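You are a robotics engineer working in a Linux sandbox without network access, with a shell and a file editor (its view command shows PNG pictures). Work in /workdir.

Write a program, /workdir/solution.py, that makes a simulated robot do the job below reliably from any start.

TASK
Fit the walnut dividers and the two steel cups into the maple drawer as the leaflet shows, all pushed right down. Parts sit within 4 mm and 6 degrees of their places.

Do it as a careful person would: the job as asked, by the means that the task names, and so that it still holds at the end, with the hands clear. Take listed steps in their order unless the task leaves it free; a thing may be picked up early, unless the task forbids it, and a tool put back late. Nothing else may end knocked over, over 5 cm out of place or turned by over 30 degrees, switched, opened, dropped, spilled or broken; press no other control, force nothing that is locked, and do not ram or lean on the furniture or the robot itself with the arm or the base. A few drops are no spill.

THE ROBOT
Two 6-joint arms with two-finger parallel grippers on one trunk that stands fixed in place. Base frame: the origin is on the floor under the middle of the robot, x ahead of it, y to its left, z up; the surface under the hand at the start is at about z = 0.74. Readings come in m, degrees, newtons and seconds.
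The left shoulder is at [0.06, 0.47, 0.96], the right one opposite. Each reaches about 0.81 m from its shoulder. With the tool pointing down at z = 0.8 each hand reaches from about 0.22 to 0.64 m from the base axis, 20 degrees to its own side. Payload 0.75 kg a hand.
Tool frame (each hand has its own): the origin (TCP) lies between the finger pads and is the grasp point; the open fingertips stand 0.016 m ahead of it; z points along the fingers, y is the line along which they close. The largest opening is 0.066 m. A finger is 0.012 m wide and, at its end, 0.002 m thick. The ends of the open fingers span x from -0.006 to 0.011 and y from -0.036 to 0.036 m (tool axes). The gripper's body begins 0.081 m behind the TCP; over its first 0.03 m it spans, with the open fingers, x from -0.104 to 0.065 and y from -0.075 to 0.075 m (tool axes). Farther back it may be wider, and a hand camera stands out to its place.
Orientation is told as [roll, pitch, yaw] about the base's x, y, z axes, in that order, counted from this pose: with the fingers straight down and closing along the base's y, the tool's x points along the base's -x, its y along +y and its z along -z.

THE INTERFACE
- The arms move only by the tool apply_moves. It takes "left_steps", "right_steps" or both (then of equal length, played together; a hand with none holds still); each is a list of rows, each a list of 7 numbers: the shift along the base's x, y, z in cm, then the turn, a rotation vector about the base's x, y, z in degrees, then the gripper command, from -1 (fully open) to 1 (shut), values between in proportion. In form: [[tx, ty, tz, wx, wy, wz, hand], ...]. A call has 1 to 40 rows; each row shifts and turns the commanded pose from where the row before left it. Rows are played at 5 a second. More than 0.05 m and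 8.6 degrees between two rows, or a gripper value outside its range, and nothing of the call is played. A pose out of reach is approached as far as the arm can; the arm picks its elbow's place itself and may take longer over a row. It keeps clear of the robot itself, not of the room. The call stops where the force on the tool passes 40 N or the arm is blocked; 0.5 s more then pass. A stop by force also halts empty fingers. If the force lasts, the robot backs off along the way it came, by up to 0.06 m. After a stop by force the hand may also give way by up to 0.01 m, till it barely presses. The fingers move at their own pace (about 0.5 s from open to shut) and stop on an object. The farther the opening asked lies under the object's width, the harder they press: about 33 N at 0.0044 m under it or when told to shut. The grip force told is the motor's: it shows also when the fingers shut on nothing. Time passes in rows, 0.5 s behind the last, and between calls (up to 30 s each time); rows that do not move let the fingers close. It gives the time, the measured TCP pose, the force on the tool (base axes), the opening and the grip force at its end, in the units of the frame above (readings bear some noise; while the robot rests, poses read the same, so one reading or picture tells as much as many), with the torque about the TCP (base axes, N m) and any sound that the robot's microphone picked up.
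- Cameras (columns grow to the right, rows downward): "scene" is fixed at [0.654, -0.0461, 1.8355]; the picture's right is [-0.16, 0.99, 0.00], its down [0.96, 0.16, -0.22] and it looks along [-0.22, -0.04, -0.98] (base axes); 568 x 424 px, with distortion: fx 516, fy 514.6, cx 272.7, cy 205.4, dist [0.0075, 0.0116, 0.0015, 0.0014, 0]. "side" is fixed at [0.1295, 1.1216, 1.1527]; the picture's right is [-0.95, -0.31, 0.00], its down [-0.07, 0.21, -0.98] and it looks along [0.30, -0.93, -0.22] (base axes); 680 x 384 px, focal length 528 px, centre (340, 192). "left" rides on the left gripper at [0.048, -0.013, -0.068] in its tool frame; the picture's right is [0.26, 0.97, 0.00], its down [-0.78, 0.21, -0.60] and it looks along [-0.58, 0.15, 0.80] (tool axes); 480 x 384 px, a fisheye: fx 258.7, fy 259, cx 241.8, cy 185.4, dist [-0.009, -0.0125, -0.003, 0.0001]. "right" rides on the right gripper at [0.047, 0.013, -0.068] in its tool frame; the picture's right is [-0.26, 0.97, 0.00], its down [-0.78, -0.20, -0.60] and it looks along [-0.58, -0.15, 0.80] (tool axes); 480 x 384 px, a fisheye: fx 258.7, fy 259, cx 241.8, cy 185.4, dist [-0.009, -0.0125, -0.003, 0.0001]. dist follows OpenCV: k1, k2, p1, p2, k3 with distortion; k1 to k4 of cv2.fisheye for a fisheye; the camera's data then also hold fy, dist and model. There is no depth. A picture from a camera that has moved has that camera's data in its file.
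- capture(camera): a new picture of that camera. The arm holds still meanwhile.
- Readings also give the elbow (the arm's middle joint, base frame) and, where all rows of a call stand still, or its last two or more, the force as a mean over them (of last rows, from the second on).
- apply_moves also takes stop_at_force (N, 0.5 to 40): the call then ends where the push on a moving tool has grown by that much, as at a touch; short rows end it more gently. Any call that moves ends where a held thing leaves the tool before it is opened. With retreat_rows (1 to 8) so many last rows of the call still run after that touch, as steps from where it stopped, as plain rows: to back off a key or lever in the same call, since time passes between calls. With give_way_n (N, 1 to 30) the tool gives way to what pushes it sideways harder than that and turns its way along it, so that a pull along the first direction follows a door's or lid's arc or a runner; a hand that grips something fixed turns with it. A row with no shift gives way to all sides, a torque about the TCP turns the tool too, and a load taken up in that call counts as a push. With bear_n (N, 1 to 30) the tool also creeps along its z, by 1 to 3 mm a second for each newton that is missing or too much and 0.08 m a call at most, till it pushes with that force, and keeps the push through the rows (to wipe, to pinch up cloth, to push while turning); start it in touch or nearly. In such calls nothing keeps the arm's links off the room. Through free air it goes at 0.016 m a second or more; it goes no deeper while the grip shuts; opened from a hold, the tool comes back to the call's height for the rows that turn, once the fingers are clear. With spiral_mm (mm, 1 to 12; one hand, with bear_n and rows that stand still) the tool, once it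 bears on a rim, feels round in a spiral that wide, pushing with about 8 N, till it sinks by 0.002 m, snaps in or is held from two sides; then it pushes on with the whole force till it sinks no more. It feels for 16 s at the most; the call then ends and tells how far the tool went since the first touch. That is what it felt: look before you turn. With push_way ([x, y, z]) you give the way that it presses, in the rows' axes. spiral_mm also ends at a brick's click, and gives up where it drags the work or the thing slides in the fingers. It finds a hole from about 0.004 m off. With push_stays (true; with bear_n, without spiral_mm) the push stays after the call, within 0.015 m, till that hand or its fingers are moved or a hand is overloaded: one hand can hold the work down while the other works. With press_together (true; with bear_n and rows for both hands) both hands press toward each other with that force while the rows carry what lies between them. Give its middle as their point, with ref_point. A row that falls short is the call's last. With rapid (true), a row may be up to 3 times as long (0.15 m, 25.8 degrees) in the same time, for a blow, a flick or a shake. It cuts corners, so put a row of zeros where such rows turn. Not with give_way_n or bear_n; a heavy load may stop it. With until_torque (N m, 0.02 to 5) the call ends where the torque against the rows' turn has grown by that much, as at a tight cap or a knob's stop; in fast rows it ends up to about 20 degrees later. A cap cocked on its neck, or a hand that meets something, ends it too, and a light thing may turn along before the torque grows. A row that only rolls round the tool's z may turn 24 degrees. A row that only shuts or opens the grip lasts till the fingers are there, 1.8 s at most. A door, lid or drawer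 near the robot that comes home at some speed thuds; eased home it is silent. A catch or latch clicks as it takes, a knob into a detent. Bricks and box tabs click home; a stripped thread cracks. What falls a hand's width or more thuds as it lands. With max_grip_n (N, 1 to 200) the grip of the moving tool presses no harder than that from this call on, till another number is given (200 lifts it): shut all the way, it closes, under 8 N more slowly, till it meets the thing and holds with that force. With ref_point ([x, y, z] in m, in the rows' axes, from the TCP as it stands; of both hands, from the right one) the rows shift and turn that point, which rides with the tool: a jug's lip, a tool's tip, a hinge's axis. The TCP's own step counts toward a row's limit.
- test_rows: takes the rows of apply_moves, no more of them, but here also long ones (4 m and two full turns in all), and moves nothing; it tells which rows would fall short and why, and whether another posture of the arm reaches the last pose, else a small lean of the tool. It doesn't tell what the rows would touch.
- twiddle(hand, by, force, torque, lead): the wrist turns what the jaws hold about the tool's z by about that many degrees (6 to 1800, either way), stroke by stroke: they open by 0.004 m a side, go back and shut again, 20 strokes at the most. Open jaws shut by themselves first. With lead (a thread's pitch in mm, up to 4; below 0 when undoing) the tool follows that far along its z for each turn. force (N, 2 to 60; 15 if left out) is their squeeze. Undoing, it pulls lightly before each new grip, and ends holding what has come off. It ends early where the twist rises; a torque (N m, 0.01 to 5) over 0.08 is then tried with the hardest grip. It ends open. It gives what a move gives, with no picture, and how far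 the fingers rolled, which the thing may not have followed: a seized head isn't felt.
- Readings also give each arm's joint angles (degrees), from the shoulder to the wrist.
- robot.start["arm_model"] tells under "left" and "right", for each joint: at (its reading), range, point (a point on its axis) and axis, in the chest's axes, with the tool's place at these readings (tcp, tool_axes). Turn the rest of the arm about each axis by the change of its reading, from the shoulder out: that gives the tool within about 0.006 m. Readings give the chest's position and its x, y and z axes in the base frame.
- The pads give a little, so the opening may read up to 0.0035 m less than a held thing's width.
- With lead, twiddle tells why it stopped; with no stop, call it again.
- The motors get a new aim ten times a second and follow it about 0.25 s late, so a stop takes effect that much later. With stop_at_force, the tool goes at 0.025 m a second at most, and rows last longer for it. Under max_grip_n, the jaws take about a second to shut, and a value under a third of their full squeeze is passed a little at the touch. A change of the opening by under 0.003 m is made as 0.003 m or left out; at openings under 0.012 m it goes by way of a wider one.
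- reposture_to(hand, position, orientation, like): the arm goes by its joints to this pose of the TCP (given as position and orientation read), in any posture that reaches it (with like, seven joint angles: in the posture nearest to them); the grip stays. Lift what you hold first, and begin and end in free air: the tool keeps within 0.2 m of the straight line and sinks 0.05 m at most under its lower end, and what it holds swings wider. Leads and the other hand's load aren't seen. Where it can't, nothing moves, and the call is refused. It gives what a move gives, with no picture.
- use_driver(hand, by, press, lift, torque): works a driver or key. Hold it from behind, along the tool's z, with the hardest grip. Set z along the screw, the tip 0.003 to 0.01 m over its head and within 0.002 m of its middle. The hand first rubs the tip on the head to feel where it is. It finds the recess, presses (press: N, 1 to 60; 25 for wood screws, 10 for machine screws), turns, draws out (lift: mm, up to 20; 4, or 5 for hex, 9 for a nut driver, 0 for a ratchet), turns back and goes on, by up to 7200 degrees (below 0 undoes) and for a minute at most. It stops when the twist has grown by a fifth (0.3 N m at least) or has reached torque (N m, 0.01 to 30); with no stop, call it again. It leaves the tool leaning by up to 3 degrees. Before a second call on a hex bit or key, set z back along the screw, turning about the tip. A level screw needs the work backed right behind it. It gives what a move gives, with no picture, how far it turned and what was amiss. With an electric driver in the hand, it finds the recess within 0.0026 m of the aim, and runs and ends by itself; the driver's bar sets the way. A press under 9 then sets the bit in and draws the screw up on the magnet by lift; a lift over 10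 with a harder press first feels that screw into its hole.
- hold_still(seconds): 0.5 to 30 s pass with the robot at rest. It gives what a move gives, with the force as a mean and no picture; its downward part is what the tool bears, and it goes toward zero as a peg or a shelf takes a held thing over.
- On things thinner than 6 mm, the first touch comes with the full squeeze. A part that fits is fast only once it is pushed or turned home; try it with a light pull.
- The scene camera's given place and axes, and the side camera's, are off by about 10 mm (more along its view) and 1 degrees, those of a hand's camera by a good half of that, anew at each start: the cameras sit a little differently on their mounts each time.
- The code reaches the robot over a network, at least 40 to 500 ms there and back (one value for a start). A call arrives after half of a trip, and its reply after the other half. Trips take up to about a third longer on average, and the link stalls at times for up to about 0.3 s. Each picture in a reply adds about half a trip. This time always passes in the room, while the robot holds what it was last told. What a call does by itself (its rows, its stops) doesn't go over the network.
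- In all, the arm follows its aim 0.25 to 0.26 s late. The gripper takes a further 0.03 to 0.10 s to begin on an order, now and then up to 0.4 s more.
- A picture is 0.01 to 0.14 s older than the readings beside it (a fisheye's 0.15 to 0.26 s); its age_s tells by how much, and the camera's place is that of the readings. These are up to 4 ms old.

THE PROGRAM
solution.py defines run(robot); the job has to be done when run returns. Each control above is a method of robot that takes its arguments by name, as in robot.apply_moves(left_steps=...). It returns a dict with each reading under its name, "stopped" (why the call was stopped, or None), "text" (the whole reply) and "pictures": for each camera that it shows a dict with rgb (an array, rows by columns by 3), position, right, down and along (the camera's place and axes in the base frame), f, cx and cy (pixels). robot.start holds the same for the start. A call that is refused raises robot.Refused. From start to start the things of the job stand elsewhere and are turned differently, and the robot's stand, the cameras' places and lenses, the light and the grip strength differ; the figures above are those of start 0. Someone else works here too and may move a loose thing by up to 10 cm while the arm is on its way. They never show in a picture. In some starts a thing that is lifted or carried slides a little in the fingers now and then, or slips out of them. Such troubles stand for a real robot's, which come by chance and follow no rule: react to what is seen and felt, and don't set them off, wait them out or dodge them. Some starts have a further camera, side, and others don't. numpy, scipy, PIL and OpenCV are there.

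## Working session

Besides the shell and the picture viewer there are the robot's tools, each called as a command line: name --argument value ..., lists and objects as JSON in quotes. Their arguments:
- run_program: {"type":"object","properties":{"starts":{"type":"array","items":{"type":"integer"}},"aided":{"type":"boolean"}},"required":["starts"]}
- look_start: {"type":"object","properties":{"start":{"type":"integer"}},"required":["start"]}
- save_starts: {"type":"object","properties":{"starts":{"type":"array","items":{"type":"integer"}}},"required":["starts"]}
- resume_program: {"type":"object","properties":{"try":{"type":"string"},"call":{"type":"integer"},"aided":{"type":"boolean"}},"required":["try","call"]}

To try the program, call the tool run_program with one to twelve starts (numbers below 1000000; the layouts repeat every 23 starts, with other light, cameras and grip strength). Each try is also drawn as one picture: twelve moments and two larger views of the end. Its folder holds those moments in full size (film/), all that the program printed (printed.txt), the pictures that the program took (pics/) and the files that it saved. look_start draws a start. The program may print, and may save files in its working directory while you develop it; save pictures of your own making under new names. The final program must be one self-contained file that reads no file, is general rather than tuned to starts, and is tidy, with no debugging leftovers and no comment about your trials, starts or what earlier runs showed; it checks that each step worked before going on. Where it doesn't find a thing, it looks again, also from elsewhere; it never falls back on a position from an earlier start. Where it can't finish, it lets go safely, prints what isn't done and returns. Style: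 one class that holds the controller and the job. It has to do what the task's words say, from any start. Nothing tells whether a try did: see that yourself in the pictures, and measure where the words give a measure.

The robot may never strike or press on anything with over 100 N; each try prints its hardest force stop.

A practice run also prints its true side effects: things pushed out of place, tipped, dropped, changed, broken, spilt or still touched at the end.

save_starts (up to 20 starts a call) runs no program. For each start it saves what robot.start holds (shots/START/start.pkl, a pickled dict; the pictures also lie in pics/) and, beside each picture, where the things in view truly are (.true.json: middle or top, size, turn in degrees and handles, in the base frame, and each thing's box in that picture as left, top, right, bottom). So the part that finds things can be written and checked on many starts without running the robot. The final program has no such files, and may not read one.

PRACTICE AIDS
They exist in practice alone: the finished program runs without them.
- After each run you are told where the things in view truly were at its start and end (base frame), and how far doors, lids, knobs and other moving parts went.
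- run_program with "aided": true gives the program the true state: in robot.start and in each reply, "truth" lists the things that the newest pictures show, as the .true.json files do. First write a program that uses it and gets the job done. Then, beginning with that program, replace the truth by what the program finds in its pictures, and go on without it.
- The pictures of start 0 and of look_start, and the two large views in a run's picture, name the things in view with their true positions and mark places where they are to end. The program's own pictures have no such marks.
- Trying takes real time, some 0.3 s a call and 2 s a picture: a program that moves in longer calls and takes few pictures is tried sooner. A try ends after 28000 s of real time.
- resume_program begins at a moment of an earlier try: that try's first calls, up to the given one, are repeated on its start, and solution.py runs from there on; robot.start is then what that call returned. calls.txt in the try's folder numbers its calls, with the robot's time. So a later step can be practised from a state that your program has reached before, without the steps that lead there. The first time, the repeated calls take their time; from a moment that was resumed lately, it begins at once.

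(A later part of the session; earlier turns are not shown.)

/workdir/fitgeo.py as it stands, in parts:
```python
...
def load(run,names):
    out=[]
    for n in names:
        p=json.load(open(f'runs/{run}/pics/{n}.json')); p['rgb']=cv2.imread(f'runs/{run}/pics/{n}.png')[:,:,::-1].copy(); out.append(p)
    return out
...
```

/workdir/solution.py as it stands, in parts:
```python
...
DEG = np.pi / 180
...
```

```bash
cd /workdir && ls runs; for s in 2 11 17 22; do echo == $s; grep -c "fit#" runs/010_start$s/log.txt; grep -c REFUSED runs/010_start$s/log.txt; grep -n "SETBACK\|Failure" runs/010_start$s/log.txt | cut -c1-160; done; echo; grep -v "fit#" runs/010_start6/log.txt | cut -c1-200 | head -150
```

```text
003_start8
004_start8
005_start8
006_start31
006_start8
007_start8
008_start8
009_start1
009_start5
010_start0
010_start11
010_start17
010_start2
010_start22
010_start6
== 2
233
40
242:[186 351s] SETBACK Setback('the medium divider is not where it should be')
259:[203 402s] SETBACK Setback('the medium divider is not where it should be')
268:[210 423s] SETBACK Setback('the medium divider is not where it should be')
277:[217 446s] SETBACK Setback('the medium divider is not where it should be')
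320:    log('[%d %.0fs] SETBACK' % (s.robot.calls, s.robot.time), repr(sys.exc_info()[1])); super().recover()
326:    raise Failure(f"the {NAMES[thing.kind]} was not found")
327:<run_path>.Failure: the rest of the short dividers was not found
== 11
454
79
336:[270 505s] SETBACK Setback('the medium divider is not where it should be')
350:[281 537s] SETBACK Setback('the medium divider is not where it should be')
408:[318 604s] SETBACK Setback('the medium divider is not where it should be')
454:[344 650s] SETBACK Setback('the medium divider is not where it should be')
547:[394 736s] SETBACK Setback('the medium divider is not where it should be')
561:    raise Failure(f"a {NAMES[kind]} could not be fitted")
562:<run_path>.Failure: a medium divider could not be fitted
== 17
168
38
84:[75 157s] SETBACK Setback('the long divider is not where it should be')
108:[91 191s] SETBACK Setback('the long divider is not where it should be')
127:[104 223s] SETBACK Setback('the long divider is not where it should be')
158:[123 259s] SETBACK Setback('the long divider is not where it should be')
194:[145 304s] SETBACK Setback('the long divider is not where it should be')
209:    raise Failure(f"a {NAMES[kind]} could not be fitted")
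210:<run_path>.Failure: a long divider could not be fitted
== 22
189
40
230:[162 293s] SETBACK Setback('the notched cross divider is not where it should be')
266:    log('[%d %.0fs] SETBACK' % (s.robot.calls, s.robot.time), repr(sys.exc_info()[1])); super().recover()
269:    raise Failure(f"the {NAMES[arm.held.kind]} was dropped")
270:<run_path>.Failure: the notched cross divider was dropped

locate drawer scene True [0.4300000071525574, 0.3199999928474426, 0.28999999165534973, 0.2800000011920929] [421.  60. 740.] 94
locate long rest scene True [0.46000000834465027, 0.36000001430511475, 0.25, 0.23999999463558197] [ 449.1 -284.3  740. ] 6
locate short rest scene True [0.3100000023841858, 0.2199999988079071] [392.  350.4 740. ] -33
locate leaflet scene True [0.05999999865889549, 0.03999999910593033, 0.03999999910593033, 0.03999999910593033] [699.  81. 740.] 0
locate cup scene True [0.20000000298023224, 0.10999999940395355] [558.2 293.5 776. ] -1
locate cup scene True [0.10000000149011612] [615.1 383.8 776. ] 67
[22 67s] PLAN long pick cost 1.4 right at=10,0 w=12 lean=-22 cam=-1 lift 0 [ 0.  18.8]
[32 84s] PLAN long held cost 0.5 right at=8,-0 w=12 lean=-23 cam=-1 lift 0 [ 0.  18.8]
[40 107s] hover   long [ 0.2  2.7 76.6] [ 0.2 -0.1 78.1] F [ 4.   4.3 -1.3] inhand [-0.9  0.  -1.6  0.1 -0.4 -0.1]
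[43 109s] hover   long [ 1.2 -1.5 65.5] [ 1.2 -0.5 65.6] F [ 0.8  0.6 -1.5] inhand [-0.9  0.1 -1.6  0.1 -0.4 -0.1]
[46 111s] down    long [-0.9  1.1 64.8] [-0.9  0.8 64.1] F [-3.1 -4.1 -0.5] inhand [-0.9  0.1 -1.5  0.1 -0.5 -0.1]
[49 119s] wiggle1 long [ 0.8  3.3 64.2] [ 0.7  1.5 61. ] F [ 2.3  3.3 -1.2] inhand [-0.9  0.1 -1.4  0.  -0.2 -0.1]
[52 126s] wiggle2 long [-1.5  2.  62.6] [-1.5 -0.2 58.9] F [ 2.9  3.9 -2. ] inhand [-0.9  0.1 -1.4  0.  -0.5 -0.1]
[55 128s] hover   long [-0.8  0.3 80.1] [-0.8  0.  79.9] F [-0.2  0.4 -2.9] inhand [-0.9  0.1 -1.5  0.  -0.5 -0.1]
[58 130s] hover   long [ 2.3  0.4 63.8] [ 2.3 -0.3 65.1] F [ 1.7  2.7 -1.1] inhand [-0.9  0.1 -1.6  0.  -0.5 -0.1]
[61 132s] down    long [-1.2  1.8 69.7] [-1.2  1.3 67.1] F [-3.  -3.7 -0.6] inhand [-0.9  0.1 -1.5  0.  -0.2 -0.1]
[64 140s] wiggle1 long [-2.7  1.5 74. ] [-2.7  1.6 68.6] F [ 3.2  4.2 -1.7] inhand [-0.8  0.1 -1.5  0.  -0.2 -0.1]
[67 148s] wiggle2 long [-2.2  2.3 77. ] [-2.3  0.5 71.1] F [ 2.8  4.9 -1.1] inhand [-0.9  0.1 -1.5 -0.  -0.4 -0.1]
[67 148s] SETBACK Setback('the long divider did not go in')
[72 162s] PLAN long held cost 0.4 right at=9,-0 w=12 lean=-23 cam=-1 lift 0 [ 0.  18.8]
[80 180s] hover   long [ 0.1 -0.3 80. ] [ 0.1 -0.7 79.3] F [ 0.6  0.3 -0.5] inhand [-0.8  0.1 -1.6  0.  -0.4 -0.1]
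[83 182s] hover   long [-0.2 -0.1 69. ] [-0.2 -0.4 68. ] F [0.4 0.1 0.2] inhand [-0.9  0.1 -1.5 -0.  -0.5 -0.1]
[86 189s] wiggle0 long [ 1.4  0.1 57.5] [ 1.4 -0.7 59.5] F [ 3.6  4.7 -0.8] inhand [-1.   0.1 -1.4 -0.  -0.7 -0.1]
[89 192s] down    long [ 1.1 -0.1 38.7] [ 1.1  0.1 39.5] F [0.9 1.5 1.1] inhand [-0.8  0.1 -1.6 -0.  -0.9 -0.1]
[92 195s] down    long [-1.   1.2 21.7] [-1.   0.2 20.6] F [ 0.1 -0.6  0.8] inhand [-0.8  0.1 -1.7 -0.  -0.7 -0.1]
[95 197s] down    long [0.6 1.1 1.8] [ 0.6 -0.3 -0.8] F [-2.7 -3.6  1.8] inhand [-0.8  0.1 -1.7 -0.  -0.1 -0.1]
[99 201s] seated  long [ 0.5  0.1 -0.1] [ 0.5 -0.6 -0.2] F [-0.3 -0.1 -2.3] inhand 
[99 201s] PLAN long pick cost 3.8 right at=-20,0 w=12 lean=30 cam=-1 lift 0 [  0.  -49.4]
[109 218s] PLAN long held cost 1.6 right at=-20,0 w=12 lean=30 cam=-1 lift 0 [  0.  -49.4]
[116 233s] hover   long [-2.   0.8 74.2] [-2.  -0.1 73.1] F [ 5.6  5.  -2.1] inhand [-2.3 -0.4 -0.6  0.8  0.4 -0.2]
[119 234s] hover   long [-1.  -1.1 74.7] [-1.  -0.6 72.1] F [-2.8 -2.9 -0.9] inhand [-0.9 -0.5 -0.3  1.   1.1 -0.2]
[122 242s] wiggle0 long [ 2.  -0.6 57.2] [ 2.  -1.  60.2] F [-1.4 -2.7  0.5] inhand [-1.8 -0.5 -1.1  1.1  0.1 -0.3]
[125 245s] down    long [-0.5  0.2 32.6] [-0.6 -0.5 39.1] F [-3.4 -2.4 -0.1] inhand [-2.5 -0.4 -2.6  1.1 -1.1 -0.3]
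[128 248s] down    long [-0.8  0.1 12.8] [-0.8 -0.5 11.8] F [-2.7 -4.1  0.6] inhand [-2.1 -0.5 -2.1  1.2 -1.  -0.3]
[131 250s] down    long [-0.4 -0.   0.5] [-0.4 -0.3 -0.4] F [-3.2 -3.5  5.8] inhand [-2.  -0.5 -2.   1.2 -0.5 -0.3]
[135 254s] seated  long [-0.5  0.   0.2] [-0.5 -0.  -0.1] F [ 0.5  0.1 -1.2] inhand 
[135 254s] PLAN cross pick cost 0.4 right at=-20,0 w=7 lean=-15 cam=-1 lift 0 [-91.6   0. ]
[145 271s] PLAN cross held cost 0.2 right at=-19,-0 w=7 lean=-14 cam=-1 lift 0 [-91.6   0. ]
[154 299s] hover   cross [ 3.4  3.4 73.7] [ 3.4  1.6 76.5] F [ 3.6  4.3 -1.7] inhand [ 0.9  0.4 -1.2 -0.4  0.5 -0.1]
[157 301s] hover   cross [ 1.1 -0.6 67.6] [ 1.1  0.1 66.8] F [ 0.7  2.  -0.9] inhand [ 0.8  0.4 -1.1 -0.5  0.7 -0.1]
[160 309s] wiggle0 cross [-0.6  1.4 59.1] [-0.6  1.7 58.6] F [0.1 1.4 0.6] inhand [ 0.9  0.5 -0.9 -0.6  0.6 -0.1]
[163 311s] down    cross [-0.7  0.5 47.5] [-0.7  0.7 46.5] F [-0.1  0.9 -0.7] inhand [ 0.9  0.5 -0.7 -0.7  0.5 -0.1]
[166 314s] down    cross [-0.2  0.5 29.8] [-0.2  1.1 29.4] F [ 0.  -0.3  0.8] inhand [ 0.7  0.5 -0.7 -0.8  0.6 -0.1]
[169 316s] down    cross [-0.1  0.5 23.8] [-0.1  1.1 24.6] F [-3.5 -4.3  2.9] inhand [ 0.4  0.5 -1.1 -0.9  0.2 -0.1]
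[172 324s] wiggle1 cross [ 0.1  1.  19. ] [ 0.1  1.4 19.9] F [-0.1 -0.2  0.4] inhand [ 0.5  0.6 -1.2 -1.   0.1 -0.1]
[175 326s] down    cross [0.1 1.  2.8] [0.1 1.5 2.3] F [-0.3 -0.2  0.8] inhand [ 0.5  0.6 -1.2 -1.1  0.3 -0.2]
[178 328s] down    cross [-0.3  1.1  2.1] [-0.3  1.9  1.4] F [-3.3 -3.5  2.6] inhand [ 0.6  0.6 -1.1 -1.1  0.4 -0.2]
[181 336s] wiggle1 cross [ 0.1  0.7 -0.8] [ 0.1  1.9 -1.5] F [-1.1  0.   6. ] inhand [ 0.6  0.6 -1.1 -1.1  0.1 -0.2]
[185 340s] seated  cross [ 0.2  0.9 -0. ] [0.2 1.1 0.1] F [ 0.3  1.3 -1.6] inhand 
[185 340s] PLAN cross pick cost 4.2 right at=-70,0 w=7 lean=7 cam=+1 left at=50,0 w=7 lean=-15 cam=-1 lift 0 [91.6  0. ]
[195 355s] PLAN cross held cost 3.4 right at=-71,-0 w=7 lean=8 cam=+1 left at=50,0 w=7 lean=-15 cam=-1 lift 0 [91.6  0. ]
[212 400s] PLAN cross held cost 0.0 left at=50,-0 w=7 lean=-15 cam=-1 lift 0 [91.6  0. ]
[220 421s] hover   cross [ 1.2 -2.1 78.5] [ 1.2 -1.6 82.2] F [ 0.2 -0.1  0.6] inhand [ 0.9 -0.  -1.5  0.3 -1.3  0.1]
[223 424s] hover   cross [-0.   2.1 68.8] [-0.   0.2 68.5] F [ 0.  -0.1  0.8] inhand [ 0.7 -0.  -1.   0.4 -1.4  0.1]
[226 431s] wiggle0 cross [ 1.3 -0.2 57.9] [ 1.3 -0.8 57.5] F [ 0.6 -0.6  0. ] inhand [ 0.7 -0.  -1.   0.4 -1.3  0.1]
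[229 434s] down    cross [ 1.5  0.3 42. ] [ 1.5 -0.5 42.2] F [-0.5 -0.9  1.3] inhand [ 0.6 -0.  -1.1  0.4 -1.4  0.1]
[232 437s] down    cross [ 0.6  0.7 17.4] [ 0.6 -0.4 21.6] F [ 0.8 -0.9  1.1] inhand [ 1.  -0.1 -0.2  0.6 -2.5  0.2]
[235 444s] wiggle1 cross [ 1.1  0.4 11.9] [ 1.1 -0.1 13. ] F [ 2.5 -3.5 -1.5] inhand [-0.1 -0.1 -1.5  0.6 -1.6  0.2]
[238 447s] down    cross [ 1.3  0.5 -0.7] [1.3 0.2 0. ] F [-4.4  4.  10.9] inhand [-0.2 -0.1 -1.5  0.6 -1.6  0.2]
[242 451s] seated  cross [ 0.3  0.  -0.2] [ 0.3 -0.  -0. ] F [ 1.   0.5 -1.2] inhand 
[242 451s] PLAN medium pick cost 0.0 left at=0,0 w=7 lean=0 cam=-1 lift 0 [30.  68.6]
[253 468s] PLAN medium held cost 0.0 left at=-1,-0 w=7 lean=1 cam=-1 lift 0 [-30.   68.6]
[261 494s] hover   medium [ 1.7  0.  80.6] [ 1.7  0.6 80.1] F [-0.2 -0.2  0.5] inhand [ 0.9  0.1 -2.2 -0.1  0.1 -0.1]
[264 497s] hover   medium [ 0.9 -0.8 68.8] [ 0.9 -0.3 68.5] F [0.2 0.1 0.5] inhand [ 1.   0.  -2.4 -0.1  0.1 -0.1]
[267 505s] wiggle0 medium [-0.4  0.1 56.7] [-0.5  0.2 57.5] F [-0.5  0.5  1.1] inhand [ 0.8  0.  -2.2 -0.1 -0.3 -0.1]
[270 507s] down    medium [ 0.3  0.1 42. ] [ 0.3  0.4 43.6] F [ 1.3 -2.8  2.2] inhand [ 0.5  0.1 -2.1 -0.2 -0.9 -0.1]
[273 510s] down    medium [-0.3 -0.  19.3] [-0.3 -0.2 19.4] F [-0.7  2.1  1.9] inhand [ 0.9  0.1 -2.3 -0.3 -0.8 -0.1]
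[276 513s] down    medium [-0.2 -0.1 -0.5] [-0.2  0.   0.6] F [-0.6  0.2 10.7] inhand [ 0.9  0.1 -2.  -0.3 -1.1 -0.1]
[280 516s] seated  medium [ 0.1 -0.   0.1] [0.1 0.1 0.2] F [ 0.1 -0.6 -1.5] inhand 
[280 516s] PLAN medium pick cost 0.0 left at=0,0 w=7 lean=0 cam=-1 lift 0 [30.  68.6]
[290 532s] PLAN medium held cost 0.0 left at=-0,0 w=7 lean=0 cam=-1 lift 0 [30.  68.6]
[296 542s] hover   medium [-0.5 -0.4 80.1] [-0.5 -0.7 80.2] F [ 2.2 -3.5 -0.6] inhand [-0.8 -0.  -1.1  0.1 -0.7  0.1]
[299 544s] hover   medium [-0.9 -0.1 70.8] [-0.9  0.1 70.4] F [ 0.  -0.9  0.6] inhand [-0.8 -0.  -1.   0.2 -0.8  0.1]
[302 552s] wiggle0 medium [ 0.4 -0.5 56.3] [ 0.4 -0.4 55.4] F [ 1.  -0.6  0.3] inhand [-1.2 -0.  -0.9  0.2 -0.5  0.1]
[305 554s] down    medium [ 0.7 -0.3 41.6] [ 0.7 -0.3 42.4] F [ 0.3 -1.   0.9] inhand [-0.5 -0.  -0.9  0.2 -1.1  0.1]
[308 557s] down    medium [ 0.6 -0.5 19.9] [ 0.6 -0.4 20.5] F [ 0.8 -1.4  1.2] inhand [-0.6 -0.  -1.2  0.2 -1.4  0.1]
[311 560s] down    medium [ 0.8 -0.4 -0.1] [ 0.8 -0.2  0.8] F [0.2 0.1 5.5] inhand [-0.6 -0.  -1.4  0.2 -1.8  0.1]
[315 564s] seated  medium [-0.  -0.1 -0. ] [-0.  -0.1  0.1] F [-0.2 -0.4 -1.2] inhand 
[315 564s] PLAN short pick cost 0.0 left at=0,0 w=7 lean=0 cam=-1 lift 0 [ 30.  -15.3]
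[325 579s] PLAN short held cost 0.0 left at=-1,-0 w=7 lean=0 cam=-1 lift 0 [ 30.  -15.3]
[332 594s] hover   short [ 0.7 -3.  60.8] [ 0.7 -2.8 61. ] F [ 3.5 -3.8 -0.1] inhand [-0.1 -0.1 -2.1  0.1  0.   0. ]
[335 596s] hover   short [ 1.  -0.4 53.7] [ 1.  -0.2 53.7] F [-1.4  1.6  0.9] inhand [-0.1 -0.1 -2.   0.1  0.   0. ]
[338 604s] wiggle0 short [-0.  -0.9 41.9] [-0.  -1.1 42.1] F [-0.5  1.4  0.2] inhand [-0.3 -0.1 -2.1  0.1 -0.3  0. ]
[341 606s] down    short [-1.1  0.5 22.3] [-1.1  0.5 22.1] F [-0.3  0.1  0.7] inhand [ 0.  -0.1 -2.8  0.1 -0.2  0. ]
[344 609s] SETBACK Setback('the short divider is not where it should be')
locate cup scene False [0.03999999910593033] [557.6 287.6 776. ] -3
locate cup right True [0.019999999552965164, 0.019999999552965164, 0.019999999552965164] [807.6 -95.5 776. ] 86
[352 640s] PLAN short held cost 0.1 left at=-0,0 w=7 lean=0 cam=-1 lift 0 [ 30.  -15.3]
[359 652s] hover   short [ 0.4  0.4 63.9] [ 0.4  0.3 64.5] F [0.3 0.2 0.8] inhand [-0.8 -0.1 -2.   0.2 -0.8  0. ]
[362 654s] hover   short [-1.9 -1.8 51. ] [-1.9 -1.3 49.5] F [ 0.  -1.6  1. ] inhand [ 0.2 -0.1 -1.9  0.2  0.8  0. ]
[365 657s] down    short [ 1.  -1.1 42.8] [ 1.  -1.1 43.1] F [-2.2  2.2  0.4] inhand [-0.3 -0.1 -1.6  0.2  0.4  0. ]
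[368 660s] down    short [ 1.1  0.  20.6] [ 1.1 -0.3 20.8] F [-0.7  0.8  0.2] inhand [-0.2 -0.1 -1.9  0.2  0.2  0. ]
[371 663s] SETBACK Setback('the short divider is not where it should be')
[375 674s] PLAN short held cost 0.0 left at=-0,0 w=7 lean=1 cam=-1 lift 0 [ 30.  -15.3]
[382 687s] hover   short [-0.5 -1.4 65.6] [-0.5 -1.1 64.7] F [ 0.4 -0.1  0.4] inhand [ 0.  -0.1 -1.8  0.3  1.2  0. ]
[385 690s] hover   short [-0.3 -0.5 53.9] [-0.3 -0.7 54. ] F [-2.1  1.2  0.3] inhand [-0.1 -0.1 -2.   0.3  1.   0. ]
[388 692s] down    short [ 0.3 -1.  43.1] [ 0.3 -0.7 43.4] F [ 0.4 -0.4  1.3] inhand [-0.2 -0.1 -2.2  0.3  0.7  0. ]
[391 695s] down    short [ 0.5 -0.9 20.9] [ 0.5 -0.8 20.6] F [ 0.8 -0.1  1.2] inhand [ 0.3 -0.1 -2.3  0.3  1.3  0. ]
[394 698s] down    short [ 0.7 -0.3  0.6] [ 0.7 -0.2  0.3] F [-3.5  3.1  3.5] inhand [ 0.2 -0.1 -2.2  0.3  1.4  0. ]
[398 701s] SETBACK Setback('the short divider is not where it should be')
[402 720s] PLAN short pick cost 1.5 left at=-5,0 w=7 lean=-22 cam=-1 lift 0 [-30.  -83.9]
[412 735s] PLAN short held cost 1.3 left at=-4,-0 w=7 lean=-22 cam=-1 lift 0 [-30.  -83.9]
[419 754s] hover   short [ 2.2 -3.7 72.7] [ 2.2 -3.3 73.3] F [ 3.6 -5.  -1. ] inhand [ 1.6  0.  -1.1  0.2  0.4  0. ]
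[422 756s] hover   short [ 0.8 -0.3 70.7] [ 0.8 -0.3 71.3] F [-2.5  1.3  1.5] inhand [ 1.4  0.  -1.2  0.2 -0.1  0. ]
[425 758s] down    short [-0.4  0.1 56.8] [-0.4  0.2 56.5] F [ 1.2 -1.5  1. ] inhand [ 1.4  0.  -0.8  0.2  0.1  0.1]
[428 761s] down    short [-0.2  0.4 44.4] [-0.2  0.3 44.2] F [ 1.1 -1.   1.3] inhand [ 1.4  0.  -0.8  0.2  0.2  0.1]
[431 764s] down    short [-0.9  0.6 25.2] [-0.9  0.5 24.6] F [ 0.8 -0.5  1.7] inhand [ 1.7  0.  -0.3  0.2  0.4  0.1]
[434 766s] SETBACK Setback('the short divider is not where it should be')
[438 777s] PLAN short held cost 1.3 left at=-4,-0 w=7 lean=-21 cam=-1 lift 0 [-30.  -83.9]
[445 789s] hover   short [-0.1  2.3 84.2] [-0.1  2.3 84.5] F [-1.   0.5  0.6] inhand [ 1.4 -0.  -1.1  0.2  0.1  0.1]
[448 792s] hover   short [-0.9 -0.2 68.5] [-0.9 -0.3 68.5] F [ 0.1 -0.6  0.1] inhand [ 1.4 -0.  -1.   0.2  0.3  0.1]
[451 794s] down    short [ 0.6 -0.5 55.4] [ 0.6 -0.9 55. ] F [-0.1  0.8  1.6] inhand [ 1.5 -0.  -0.6  0.2  0.7  0.1]
[454 797s] down    short [-0.9  0.1 41.8] [-0.9  0.2 41.3] F [-1.8  2.4  0.3] inhand [ 1.5 -0.  -0.4  0.2  0.9  0.1]
[457 799s] SETBACK Setback('the short divider is not where it should be')
[461 810s] PLAN short held cost 1.4 left at=-4,-0 w=7 lean=-19 cam=-1 lift 0 [-30.  -83.9]
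[468 823s] hover   short [ 0.3 -0.1 80.7] [ 0.3 -0.1 81.3] F [0.6 0.  1.3] inhand [ 1.6 -0.  -0.3  0.3  2.5  0.1]
[471 825s] hover   short [ 0.1  0.1 67.8] [ 0.1  0.6 67.5] F [ 1.  -0.7  0.9] inhand [ 1.6 -0.  -0.2  0.3  2.6  0.1]
[474 833s] wiggle0 short [-0.1  0.7 57.6] [-0.1  0.4 58.2] F [ 3.8 -3.9 -0.5] inhand [ 1.4 -0.  -0.4  0.3  2.   0.2]
[477 835s] down    short [-0.5  0.8 45.9] [-0.5  0.7 46.1] F [-0.9  1.8  2.3] inhand [ 1.5 -0.  -0.8  0.3  1.9  0.2]
[480 838s] down    short [-1.4  0.6 27. ] [-1.4  0.6 26.2] F [-1.3  0.6  3.5] inhand [ 1.8 -0.   0.2  0.3  2.8  0.1]
[483 841s] SETBACK Setback('the short divider is not where it should be')
[487 852s] PLAN short held cost 1.4 left at=-4,-0 w=7 lean=-18 cam=-1 lift 0 [-30.  -83.9]
[494 864s] hover   short [-1.9  1.3 86.4] [-1.9  1.2 86.7] F [ 0.2 -0.2  1.1] inhand [ 1.3 -0.  -0.2  0.3  2.8  0.2]
[497 867s] hover   short [ 1.2 -1.7 63.4] [ 1.2 -1.7 63.5] F [ 1.1 -0.6 -0.2] inhand [ 1.4 -0.   0.1  0.3  3.1  0.2]
[500 869s] down    short [-0.6  0.8 63.5] [-0.6  0.9 63.1] F [-4.   3.7  0. ] inhand [ 1.5 -0.1 -0.   0.4  3.2  0.2]
[503 876s] wiggle1 short [-0.9  0.8 59.8] [-0.9  0.9 58.9] F [ 3.6 -4.6  0.4] inhand [ 1.5 -0.1  0.   0.4  3.4  0.2]
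[506 879s] down    short [-0.4  1.5 59.7] [-0.4  1.3 59.3] F [-11.4  11.2  11.2] inhand [ 1.5 -0.1 -0.5  0.4  3.1  0.2]
[509 887s] wiggle1 short [-0.5  0.6 54.1] [-0.5  0.7 53.5] F [ 3.9 -4.3 -1.2] inhand [ 1.6 -0.1 -0.4  0.4  3.2  0.2]
[512 889s] down    short [ 1.  -0.4 43.5] [ 1.  -0.7 43.7] F [-5.   4.3  0.4] inhand [ 1.6 -0.1 -0.3  0.4  3.3  0.2]
[515 892s] down    short [-1.6  0.5 27.5] [-1.6  0.4 26.7] F [-0.9  0.5  2. ] inhand [ 2.3 -0.1  0.2  0.4  3.7  0.2]
[518 895s] SETBACK Setback('the short divider is not where it should be')
[522 906s] PLAN short held cost 1.5 left at=-4,-0 w=7 lean=-18 cam=-1 lift 0 [-30.  -83.9]
[529 918s] hover   short [ 1.4 -0.8 77.5] [ 1.3 -0.5 78.2] F [ 1.6 -1.7  0.7] inhand [ 1.9 -0.1 -0.9  0.4  3.5  0.2]
[532 920s] hover   short [ 0.4 -1.8 63.9] [ 0.4 -1.9 64.1] F [ 2.9 -3.8 -0.3] inhand [ 1.8 -0.1 -0.5  0.4  3.6  0.2]
[535 928s] wiggle0 short [-0.5  0.7 59.5] [-0.5  0.8 59.9] F [ 2.5 -1.9 -0.1] inhand [ 1.5 -0.1 -0.2  0.4  3.2  0.2]
[538 930s] down    short [ 0.1  2.  59.6] [ 0.1  2.4 59.9] F [-10.3   8.4  18. ] inhand [ 1.3 -0.1 -0.8  0.5  2.4  0.2]
[541 938s] wiggle1 short [-0.1  0.9 59.3] [-0.1  1.  59. ] F [-1.5  0.6  5.3] inhand [ 1.4 -0.1 -0.7  0.5  2.6  0.2]
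[544 946s] wiggle2 short [-0.2  0.5 50.6] [-0.2  0.4 50.5] F [ 3.5 -4.3 -1.3] inhand [ 1.5 -0.1 -0.6  0.5  2.6  0.2]
[547 948s] hover   short [ 0.1 -0.3 76.6] [ 0.1 -0.  77.1] F [-0.1 -0.9 -2.5] inhand [ 1.1 -0.1 -0.2  0.5  2.3  0.2]
[550 950s] hover   short [ 1.   0.4 68.3] [ 1.  -0.1 68.2] F [ 5.2 -5.8 -0.7] inhand [ 1.3 -0.1 -0.3  0.5  2.5  0.3]
[553 952s] down    short [-1.7  2.2 69.8] [-1.7  2.3 68.1] F [-2.3  3.4  0. ] inhand [ 1.7 -0.1 -0.3  0.5  3.5  0.3]
[556 960s] wiggle1 short [-1.3  1.8 71.9] [-1.3  2.  70.2] F [ 2.3 -1.8 -0.5] inhand [ 1.5 -0.1 -0.3  0.5  3.   0.3]
[559 968s] wiggle2 short [-0.7  1.5 71. ] [-0.7  1.4 68.8] F [ 3.8 -6.  -0.8] inhand [ 1.5 -0.1 -0.2  0.5  3.2  0.3]
[559 968s] SETBACK Setback('the short divider did not go in')
Traceback (most recent call last):
  File "solution.py", line 1278, in run
    try: job.run()
         ~~~~~~~^^
  File "solution.py", line 1204, in run
    self.fit_one(place.kind)
```

```bash
cd /workdir && grep -n -B14 "\[344 609s\] SETBACK" runs/010_start6/log.txt | cut -c1-150; grep -n -B10 "\[398 701s\] SETBACK" runs/010_start6/log.txt | cut -c1-150;  grep -n -B10 "\[434 766s\] SETBACK" runs/010_start6/log.txt | cut -c1-150; sed -n '/\[32 84s\]/,/\[67 148s\] SETB/p' runs/010_start6/log.txt | cut -c1-150
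```

```text
446-    fit#363 right short 17/27 [-0.2 -0.   0.1 -0.   0.1 -0. ]
447-    fit#364 left short 19/25 [ 0.  -0.  -0.   0.   0.2  0. ]
448-[338 604s] wiggle0 short [-0.  -0.9 41.9] [-0.  -1.1 42.1] F [-0.5  1.4  0.2] inhand [-0.3 -0.1 -2.1  0.1 -0.3  0. ]
449-    fit#365 right drawer+long 461/587 [-0.1 -0.1  0.1 -0.  -0.   0. ]
450-    fit#366 left drawer+long 334/478 [-0.1 -0.4  0.  -0.   0.  -0. ]
451-    fit#367 right short 14/24 [ 0.3  0.   0.6  0.   0.5 -0. ]
452-    fit#368 left short 16/20 [ 0.  -0.   0.1  0.  -0.5 -0. ]
453-[341 606s] down    short [-1.1  0.5 22.3] [-1.1  0.5 22.1] F [-0.3  0.1  0.7] inhand [ 0.  -0.1 -2.8  0.1 -0.2  0. ]
454-    fit#369 right drawer+long 426/545 [ 0.  -0.1  0.  -0.   0.   0. ]
455-    fit#370 left drawer+long 246/429 [-0.2 -0.5  0.5 -0.   0.  -0.1]
456-    fit#371 right short 2/17 REFUSED
457-    fit#372 right short 2/18 REFUSED
458-    fit#373 left short none REFUSED
459-    fit#374 left short none REFUSED
460:[344 609s] SETBACK Setback('the short divider is not where it should be')
543-    fit#444 right short 0/15 REFUSED
544-    fit#445 right short none REFUSED
545-    fit#446 left short 10/13 [-0.1 -0.  -0.1  0.  -0.1 -0. ]
546-[394 698s] down    short [ 0.7 -0.3  0.6] [ 0.7 -0.2  0.3] F [-3.5  3.1  3.5] inhand [ 0.2 -0.1 -2.2  0.3  1.4  0. ]
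547-    fit#447 right drawer+long 507/791 [ 0.2 -0.1 -0.1 -0.  -0.   0. ]
548-    fit#448 left drawer+long 501/703 [-0.2  0.7 -0.2  0.1  0.  -0. ]
549-    fit#449 right short 2/36 REFUSED
550-    fit#450 right short 2/36 REFUSED
551-    fit#451 left short 6/18 REFUSED
552-    fit#452 left short 6/18 REFUSED
553:[398 701s] SETBACK Setback('the short divider is not where it should be')
592-    fit#485 right short 14/27 REFUSED
593-    fit#486 right short 14/27 REFUSED
594-    fit#487 left short 15/20 [ 0.5  0.  -0.3  0.  -0.2  0. ]
595-[431 764s] down    short [-0.9  0.6 25.2] [-0.9  0.5 24.6] F [ 0.8 -0.5  1.7] inhand [ 1.7  0.  -0.3  0.2  0.4  0.1]
596-    fit#488 right drawer+long 421/535 [ 0.1 -0.2 -0.2 -0.   0.   0. ]
597-    fit#489 left drawer+long 340/428 [-0.4 -0.1 -0.1  0.   0.  -0. ]
598-    fit#490 right short none REFUSED
599-    fit#491 right short none REFUSED
600-    fit#492 left short 5/22 REFUSED
601-    fit#493 left short 6/21 REFUSED
602:[434 766s] SETBACK Setback('the short divider is not where it should be')
[32 84s] PLAN long held cost 0.5 right at=8,-0 w=12 lean=-23 cam=-1 lift 0 [ 0.  18.8]
    fit#16 left drawer 322/431 [ 0.1 -3.1  3.3 -0.9 -0.2  0.2]
    fit#17 right drawer 254/265 [ 0.7 -0.4  1.   0.  -0.7 -0.1]
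    fit#18 left long 127/184 [ 0.2  0.6  0.8  0.2  0.  -0. ]
    fit#19 right long 95/107 [ 0.1 -0.3 -0.3  0.1 -0.  -0. ]
    fit#20 left drawer 295/388 [-0.   0.4 -0.1  0.   0.   0. ]
    fit#21 right drawer 230/244 [-0.1  0.1  0.   0.  -0.  -0. ]
    fit#22 left long 131/207 [ 0.1 -0.   0.2 -0.  -0.1  0. ]
    fit#23 right long 97/107 [ 0.   0.  -0.2  0.1  0.  -0. ]
[40 107s] hover   long [ 0.2  2.7 76.6] [ 0.2 -0.1 78.1] F [ 4.   4.3 -1.3] inhand [-0.9  0.  -1.6  0.1 -0.4 -0.1]
    fit#24 left drawer 293/359 [-0.1  0.  -0.  -0.   0.   0. ]
    fit#25 right drawer 193/205 [ 0.3  0.  -0.   0.  -0.  -0. ]
    fit#26 left long 134/240 [ 0.1  0.   0.1 -0.1 -0.   0. ]
    fit#27 right long 96/107 [ 0.  -0.  -0.2  0.1 -0.   0. ]
[43 109s] hover   long [ 1.2 -1.5 65.5] [ 1.2 -0.5 65.6] F [ 0.8  0.6 -1.5] inhand [-0.9  0.1 -1.6  0.1 -0.4 -0.1]
    fit#28 left drawer 291/356 [-0.  -0.2 -0.1  0.  -0.  -0. ]
    fit#29 right drawer 197/206 [ 0.  -0.  -0.2 -0.   0.  -0. ]
    fit#30 left long 145/242 [ 0.  -0.1 -0.  -0.1 -0.  -0. ]
    fit#31 right long 95/107 [-0.   0.1 -0.1  0.1  0.  -0. ]
[46 111s] down    long [-0.9  1.1 64.8] [-0.9  0.8 64.1] F [-3.1 -4.1 -0.5] inhand [-0.9  0.1 -1.5  0.1 -0.5 -0.1]
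    fit#32 left drawer 298/360 [-0.1  0.  -0.   0.   0.  -0. ]
    fit#33 right drawer 193/204 [-0.1 -0.   0.1  0.   0.  -0. ]
    fit#34 left long 152/242 [ 0.1 -0.2  0.1  0.3 -0.  -0. ]
    fit#35 right long 98/107 [-0.   0.2 -0.1  0.  -0.  -0. ]
[49 119s] wiggle1 long [ 0.8  3.3 64.2] [ 0.7  1.5 61. ] F [ 2.3  3.3 -1.2] inhand [-0.9  0.1 -1.4  0.  -0.2 -0.1]
    fit#36 left drawer 300/361 [ 0.   0.2  0.   0.  -0.   0. ]
    fit#37 right drawer 185/193 [ 0.1  0.1 -0.1  0.  -0.  -0. ]
    fit#38 left long 145/238 [ 0.  -0.   0.  -0.4 -0.1  0. ]
    fit#39 right long 95/107 [ 0.   0.  -0.   0.1  0.   0. ]
[52 126s] wiggle2 long [-1.5  2.  62.6] [-1.5 -0.2 58.9] F [ 2.9  3.9 -2. ] inhand [-0.9  0.1 -1.4  0.  -0.5 -0.1]
    fit#40 left drawer 295/395 [-0.1 -0.1 -0.   0.   0.  -0. ]
    fit#41 right drawer 223/236 [-0.2 -0.1  0.2 -0.  -0.   0. ]
    fit#42 left long 131/203 [-0.   0.1  0.2 -0.1 -0.  -0. ]
    fit#43 right long 99/107 [-0.  -0.  -0.1  0.1  0.   0. ]
[55 128s] hover   long [-0.8  0.3 80.1] [-0.8  0.  79.9] F [-0.2  0.4 -2.9] inhand [-0.9  0.1 -1.5  0.  -0.5 -0.1]
    fit#44 left drawer 296/356 [ 0.2  0.1  0.2 -0.  -0.   0. ]
    fit#45 right drawer 190/205 [ 0.2 -0.   0.1  0.  -0.   0. ]
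    fit#46 left long 144/240 [ 0.1 -0.1  0.5 -0.1 -0.  -0. ]
    fit#47 right long 94/107 [ 0.   0.1 -0.3  0.1 -0.   0. ]
[58 130s] hover   long [ 2.3  0.4 63.8] [ 2.3 -0.3 65.1] F [ 1.7  2.7 -1.1] inhand [-0.9  0.1 -1.6  0.  -0.5 -0.1]
    fit#48 left drawer 287/358 [-0.  0. -0.  0.  0.  0.]
    fit#49 right drawer 204/214 [ 0.2 -0.2 -0.  -0.  -0.  -0. ]
    fit#50 left long 122/225 REFUSED
    fit#51 left long 123/225 REFUSED
    fit#52 right long 96/106 [ 0.   0.  -0.1  0.2  0.   0. ]
[61 132s] down    long [-1.2  1.8 69.7] [-1.2  1.3 67.1] F [-3.  -3.7 -0.6] inhand [-0.9  0.1 -1.5  0.  -0.2 -0.1]
    fit#53 left drawer 291/373 [ 0.   0.2 -0.   0.  -0.  -0. ]
    fit#54 right drawer 207/217 [-0.   0.1  0.1 -0.  -0.   0. ]
    fit#55 left long 109/218 REFUSED
    fit#56 left long 130/229 [ 0.  -0.3 -3.1 -0.9 -0.1 -0. ]
    fit#57 right long 44/108 REFUSED
    fit#58 right long 101/106 [-0.1  0.4  3.1  0.9  0.1  0. ]
[64 140s] wiggle1 long [-2.7  1.5 74. ] [-2.7  1.6 68.6] F [ 3.2  4.2 -1.7] inhand [-0.8  0.1 -1.5  0.  -0.2 -0.1]
    fit#59 left drawer 296/378 [-0.1 -0.1 -0.1 -0.   0.   0. ]
    fit#60 right drawer 217/228 [ 0.  -0.2  0.  -0.   0.  -0. ]
    fit#61 left long 125/213 [-0.  -0.1  0.1 -0.3 -0.  -0. ]
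    fit#62 right long 94/106 [-0.   0.1 -0.1  0.1  0.   0. ]
[67 148s] wiggle2 long [-2.2  2.3 77. ] [-2.3  0.5 71.1] F [ 2.8  4.9 -1.1] inhand [-0.9  0.1 -1.5 -0.  -0.4 -0.1]
[67 148s] SETBACK Setback('the long divider did not go in')
```

```bash
cd /workdir && cat > t_fric.py <<'EOF'
import pickle, glob, sys, numpy as np
from solution import *
for run in sorted(glob.glob('runs/010*')):
    mv = pickle.load(open(run + '/snaps.pkl', 'rb'))[1]
    for arm in ('left', 'right'):
        M = [m for m in mv if m['arm'] == arm and not m['pressing']]
        if len(M) < 8: continue
        out = []
        for j in range(6):
            lag = np.array([(m['aim'] - m['end'])[j] for m in M]) / DEG
            d = np.array([(m['path'][-1] - (m['path'][-3] if len(m['path']) > 2 else m['start']))[j] for m in M]) / DEG
            tot = np.array([(m['end'] - m['start'])[j] for m in M]) / DEG
            ok = (abs(d) > .5) & (np.sign(d) == np.sign(tot))
            p, n = lag[ok & (d > 0)], lag[ok & (d < 0)]
            out.append('%5.2f/%5.2f(%.2f)' % ((np.median(p) - np.median(n)) / 2, (np.median(p) + np.median(n)) / 2, np.std(np.r_[p - np.median(p), n - np.median(n)])))
        print(run[-8:], '%-5s' % arm, len(M), *out)
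EOF
python t_fric.py
cat > t_fric2.py <<'EOF'
import pickle, glob, sys, numpy as np
from solution import *
np.set_printoptions(precision=2, suppress=True, linewidth=220)
mv = pickle.load(open(f'runs/{sys.argv[1]}/snaps.pkl', 'rb'))[1]
for m in mv:
    if int(sys.argv[2]) <= m['call'] <= int(sys.argv[3]):
        s = slice(0, 5)
        print(m['call'], m['arm'][0], int(m['pressing']), 'want', ((m['path'][-1] - m['start']) / DEG)[s], 'got', ((m['end'] - m['start']) / DEG)[s], 'lag', ((m['aim'] - m['end']) / DEG)[s], 'bias', (m['bias'] / DEG)[s], 'F', m['force'])
EOF
python t_fric2.py 010_start6 30 100
```

```text
0_start0 left  13 -0.28/-0.29(0.49)  1.00/ 0.34(0.92)  0.88/ 0.76(2.26)  0.03/ 6.85(3.59)  1.38/ 0.09(1.54)  1.60/-2.16(3.70)
0_start0 right 39 -0.02/ 0.34(0.49)  0.77/-0.05(0.70)  0.30/-0.75(1.72)  0.58/-1.06(0.78)  0.18/ 0.15(1.19)  0.11/ 0.55(0.80)
_start11 left  50  0.03/-0.38(0.38)  0.90/ 0.09(0.56)  0.64/-0.13(1.18)  0.55/ 0.52(0.69) -0.39/-0.20(1.43)  0.54/-0.80(0.64)
_start11 right 46 -0.18/ 0.44(0.41)  0.94/-0.25(1.08)  0.79/ 1.45(1.55)  0.57/-0.86(2.49)  0.62/-2.08(1.67)  0.47/ 0.05(2.42)
_start17 left  14 -0.41/-0.48(0.30)  0.73/ 0.03(1.28)  1.55/ 0.11(2.97) -0.44/ 0.44(0.03) -0.78/-0.28(1.82) -0.26/-0.08(0.31)
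_start17 right 34  0.00/ 0.29(0.37)  0.73/-0.85(0.73)  0.43/ 0.59(0.54)  0.75/-0.48(0.91)  0.12/-1.30(0.69)  0.20/ 0.42(0.52)
0_start2 left  18 -0.27/-0.17(0.39)  0.74/-0.19(0.59)  1.09/ 0.21(0.87)  3.07/ 3.71(3.75)  1.14/-0.78(0.93)  0.40/-0.92(4.04)
0_start2 right 49 -0.01/ 0.08(0.29)  0.67/-0.16(0.63)  0.88/-0.05(0.82)  0.63/-0.58(1.13) -0.08/-0.64(0.76)  0.05/ 0.34(0.99)
_start22 left  9 -0.02/-0.26(0.14)  0.23/-0.38(1.53)  0.70/ 0.97(2.85)  0.70/ 0.66(0.48)  0.67/-1.91(2.13)  0.24/-0.19(0.46)
_start22 right 30 -0.02/ 0.15(0.23)  0.95/-0.25(0.57)  0.58/-0.56(1.19)  0.60/-0.78(0.50)  0.37/ 0.25(0.95)  0.03/ 0.42(0.53)
0_start6 left  79  0.07/-0.30(0.32)  0.92/-0.56(0.86)  0.49/ 0.43(0.91)  0.19/ 0.43(0.48)  0.19/-1.13(0.99)  0.19/-0.49(0.45)
0_start6 right 62 -0.25/ 0.46(0.64)  0.27/-0.55(1.11)  0.51/ 1.17(1.11)  0.88/-0.66(1.42)  0.13/-1.72(1.40)  0.65/-0.02(1.23)
31 r 0 want [ 0.   -6.67 -2.19 -0.11  8.78] got [ 0.03 -6.09 -2.76 -0.41  9.  ] lag [ 0.13 -0.79 -1.11 -0.69  0.37] bias [ 0.19  0.57 -1.37 -0.89  0.42] F [-0.2 -0.3 -2.9]
33 r 0 want [ 26.95   8.93 -23.15   9.27 -24.08] got [ 27.77  10.09 -24.92   6.45 -22.56] lag [-0.55 -0.4   0.66  2.33 -1.49] bias [ 0.19 -0.01 -0.81 -0.59  0.2 ] F [-3.3 -3.8 -0.8]
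35 l 0 want [-112.13   48.9    -9.99   52.27  -34.31] got [-113.23   49.51   -9.08   53.73  -34.73] lag [ 0.24  0.56 -0.7  -0.7  -0.57] bias [-0.77  0.38  0.51  0.66 -0.82] F [-0.3  0.8  0.9]
38 r 0 want [-0.51 -1.09  5.    2.35 -4.78] got [-0.49 -0.67  4.54  2.04 -4.67] lag [-0.73 -2.38  1.72  2.64 -1.6 ] bias [-0.63 -1.18  0.96  2.23 -1.32] F [ 4.   4.3 -1.3]
41 r 0 want [ 0.02  0.2   1.43  0.54 -1.69] got [-0.01 -0.    2.43  0.78 -2.44] lag [-0.69 -0.61  0.72  2.39 -0.85] bias [-0.65 -1.6   1.42  2.54 -1.43] F [ 0.8  0.6 -1.5]
44 r 1 want [ 0.01  0.87 -0.28  0.09 -0.59] got [-0.01  0.57 -0.8  -0.02 -0.05] lag [-0.67 -0.31  0.64  2.5  -1.39] bias [-0.65 -1.39  0.42  2.29 -0.68] F [-3.1 -4.1 -0.5]
47 r 1 want [-0.04  0.3   1.01  0.37 -1.11] got [-0.26 -0.06  0.5   0.29 -0.38] lag [-0.35 -1.82  1.23  2.47 -1.58] bias [-0.65 -1.39  0.42  2.29 -0.68] F [ 2.3  3.3 -1.2]
50 r 1 want [ 0.19  0.39  0.82  0.29 -1.09] got [ 0.18  0.09  0.35  0.34 -0.77] lag [-0.56 -1.86  1.19  2.34 -1.18] bias [-0.65 -1.39  0.42  2.29 -0.68] F [ 2.9  3.9 -2. ]
53 r 0 want [ 0.08 -1.02 -1.93 -0.95  3.41] got [-0.02 -0.63 -2.77 -0.62  4.14] lag [-0.46 -2.56  0.96  1.87 -1.24] bias [-0.65 -1.39  0.42  2.29 -0.68] F [-0.2  0.4 -2.9]
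56 r 0 want [ 0.11  0.18  1.89 -0.06 -2.3 ] got [ 0.04  0.14  2.73 -0.18 -2.93] lag [-0.4  -0.96  0.72  1.99 -0.95] bias [-0.54 -1.78  1.26  1.97 -1.41] F [ 1.7  2.7 -1.1]
59 r 1 want [ 0.06  0.76 -0.23  0.36 -0.62] got [ 0.15 -0.09 -0.46 -0.19 -0.28] lag [-0.49 -0.1   0.36  2.74 -1.29] bias [-0.48 -1.74  0.42  2.09 -0.78] F [-3.  -3.7 -0.6]
62 r 1 want [-0.18  0.53  0.56  0.79 -0.47] got [-0.07 -0.13 -0.19  0.51  0.09] lag [-0.52 -1.86  1.47  2.47 -1.51] bias [-0.48 -1.74  0.42  2.09 -0.78] F [ 3.2  4.2 -1.7]
65 r 1 want [-0.18  0.25  0.88  0.48 -0.45] got [-0.08 -0.54  0.58  0.24 -0.27] lag [-0.5  -1.73  1.02  2.23 -1.12] bias [-0.48 -1.74  0.42  2.09 -0.78] F [ 2.8  4.9 -1.1]
69 l 0 want [113.06 -49.36   9.9  -53.15  33.84] got [113.89 -49.96   9.04 -54.59  34.31] lag [-0.43 -0.4   0.16  0.54 -0.7 ] bias [ 0.32 -0.22 -0.4  -0.8  -0.4 ] F [ 0.7  1.  -1.4]
70 r 0 want [ 0.   -2.23 -4.83 -1.09  6.75] got [ 0.03 -2.27 -5.56 -1.49  7.19] lag [-0.53 -2.48  0.85  2.39 -1.05] bias [-0.48 -1.74  0.42  2.09 -0.78] F [ 0.8 -0.5 -2.2]
73 r 0 want [-0.01  1.87  1.67  0.25 -1.62] got [-0.01  1.41  1.47  0.4  -1.35] lag [-0.52 -0.45  1.66  2.43 -1.65] bias [-0.48 -1.7   1.15  2.49 -1.22] F [ 0.3  1.  -0.7]
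75 l 0 want [-112.87   48.85   -9.9    53.22  -33.59] got [-113.73   49.52   -8.73   54.57  -34.26] lag [ 0.27  0.5  -1.01 -0.61 -0.37] bias [-0.51  0.38  0.46  0.64 -0.87] F [-0.7  2.2 -0.8]
78 r 0 want [ 0.01  1.06  1.95  0.43 -3.  ] got [-0.01  0.96  2.18  0.53 -3.13] lag [-0.51 -0.35  1.43  2.34 -1.52] bias [-0.48 -1.23  1.36  2.33 -1.48] F [ 0.6  0.3 -0.5]
81 r 0 want [ 0.01  0.88  0.47  0.1  -1.21] got [-0.01  0.79  0.67  0.36 -1.46] lag [-0.49 -0.26  1.23  2.07 -1.28] bias [-0.48 -1.13  1.13  2.24 -1.35] F [0.4 0.1 0.2]
84 r 1 want [-0.02  0.67  0.79  0.24 -1.4 ] got [ 0.1   0.21  1.5  -0.27 -1.74] lag [-0.53 -1.37  0.52  2.58 -0.94] bias [-0.48 -1.04  0.93  1.97 -1.11] F [ 3.6  4.7 -0.8]
87 r 1 want [-0.15  2.01  0.59  1.2  -2.4 ] got [-0.1   1.3   1.5   0.93 -2.98] lag [-0.61  0.44  0.33  2.34 -0.69] bias [-0.48 -1.04  0.93  1.97 -1.11] F [0.9 1.5 1.1]
90 r 1 want [-0.12  2.32 -0.06  1.07 -1.83] got [ 0.18  1.66  0.41  0.19 -2.41] lag [-0.86  0.39  0.16  2.95 -0.7 ] bias [-0.48 -1.04  0.93  1.97 -1.11] F [ 0.1 -0.6  0.8]
93 r 1 want [-0.25  2.47 -0.49  1.1  -0.98] got [-0.14  1.91  0.33  0.61 -1.66] lag [-0.67  0.3  -0.18  2.56 -0.6 ] bias [-0.48 -1.04  0.93  1.97 -1.11] F [-2.7 -3.6  1.8]
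97 r 0 want [-0.   -6.02 -3.28 -1.98  8.85] got [ 0.02 -5.95 -3.15 -2.69  8.87] lag [-0.58 -1.9   0.5   2.58 -0.95] bias [-0.48 -1.04  0.93  1.97 -1.11] F [-0.3 -0.1 -2.3]
```

```bash
cd /workdir && ls runs/010_start6 runs/009_start5 runs/005_start8; sed -n 38,50p runs/010_start6/calls.txt | cut -c1-400; ls *.py
```

```text
runs/005_start8:
calls.txt
film
film.png
log.pkl
pics
printed.txt
solution.py

runs/009_start5:
calls.txt
film
film.png
pics
printed.txt
snaps.pkl
solution.py

runs/010_start6:
calls.txt
film
film.png
log.txt
pics
printed.txt
snaps.pkl
solution.py
38 107.0 s apply_moves
39 107.1 s capture
40 107.2 s capture
41 109.0 s apply_moves
42 109.1 s capture
43 109.3 s capture
44 111.0 s apply_moves
45 111.1 s capture
46 111.3 s capture
47 118.6 s apply_moves
48 118.7 s capture
49 118.9 s capture
50 126.2 s apply_moves
anA.py
anA2.py
core.py
dev.py
expA.py
expB.py
fit2.py
fit3.py
fitgeo.py
kin.py
lib0.py
mont.py
ov.py
ov2.py
solution.py
t1.py
t2.py
t3.py
t4.py
t5.py
t6.py
t7.py
t_find.py
t_fric.py
t_fric2.py
t_mock.py
t_plan.py
t_rack.py
t_track.py
vis.py
zoom.py
```

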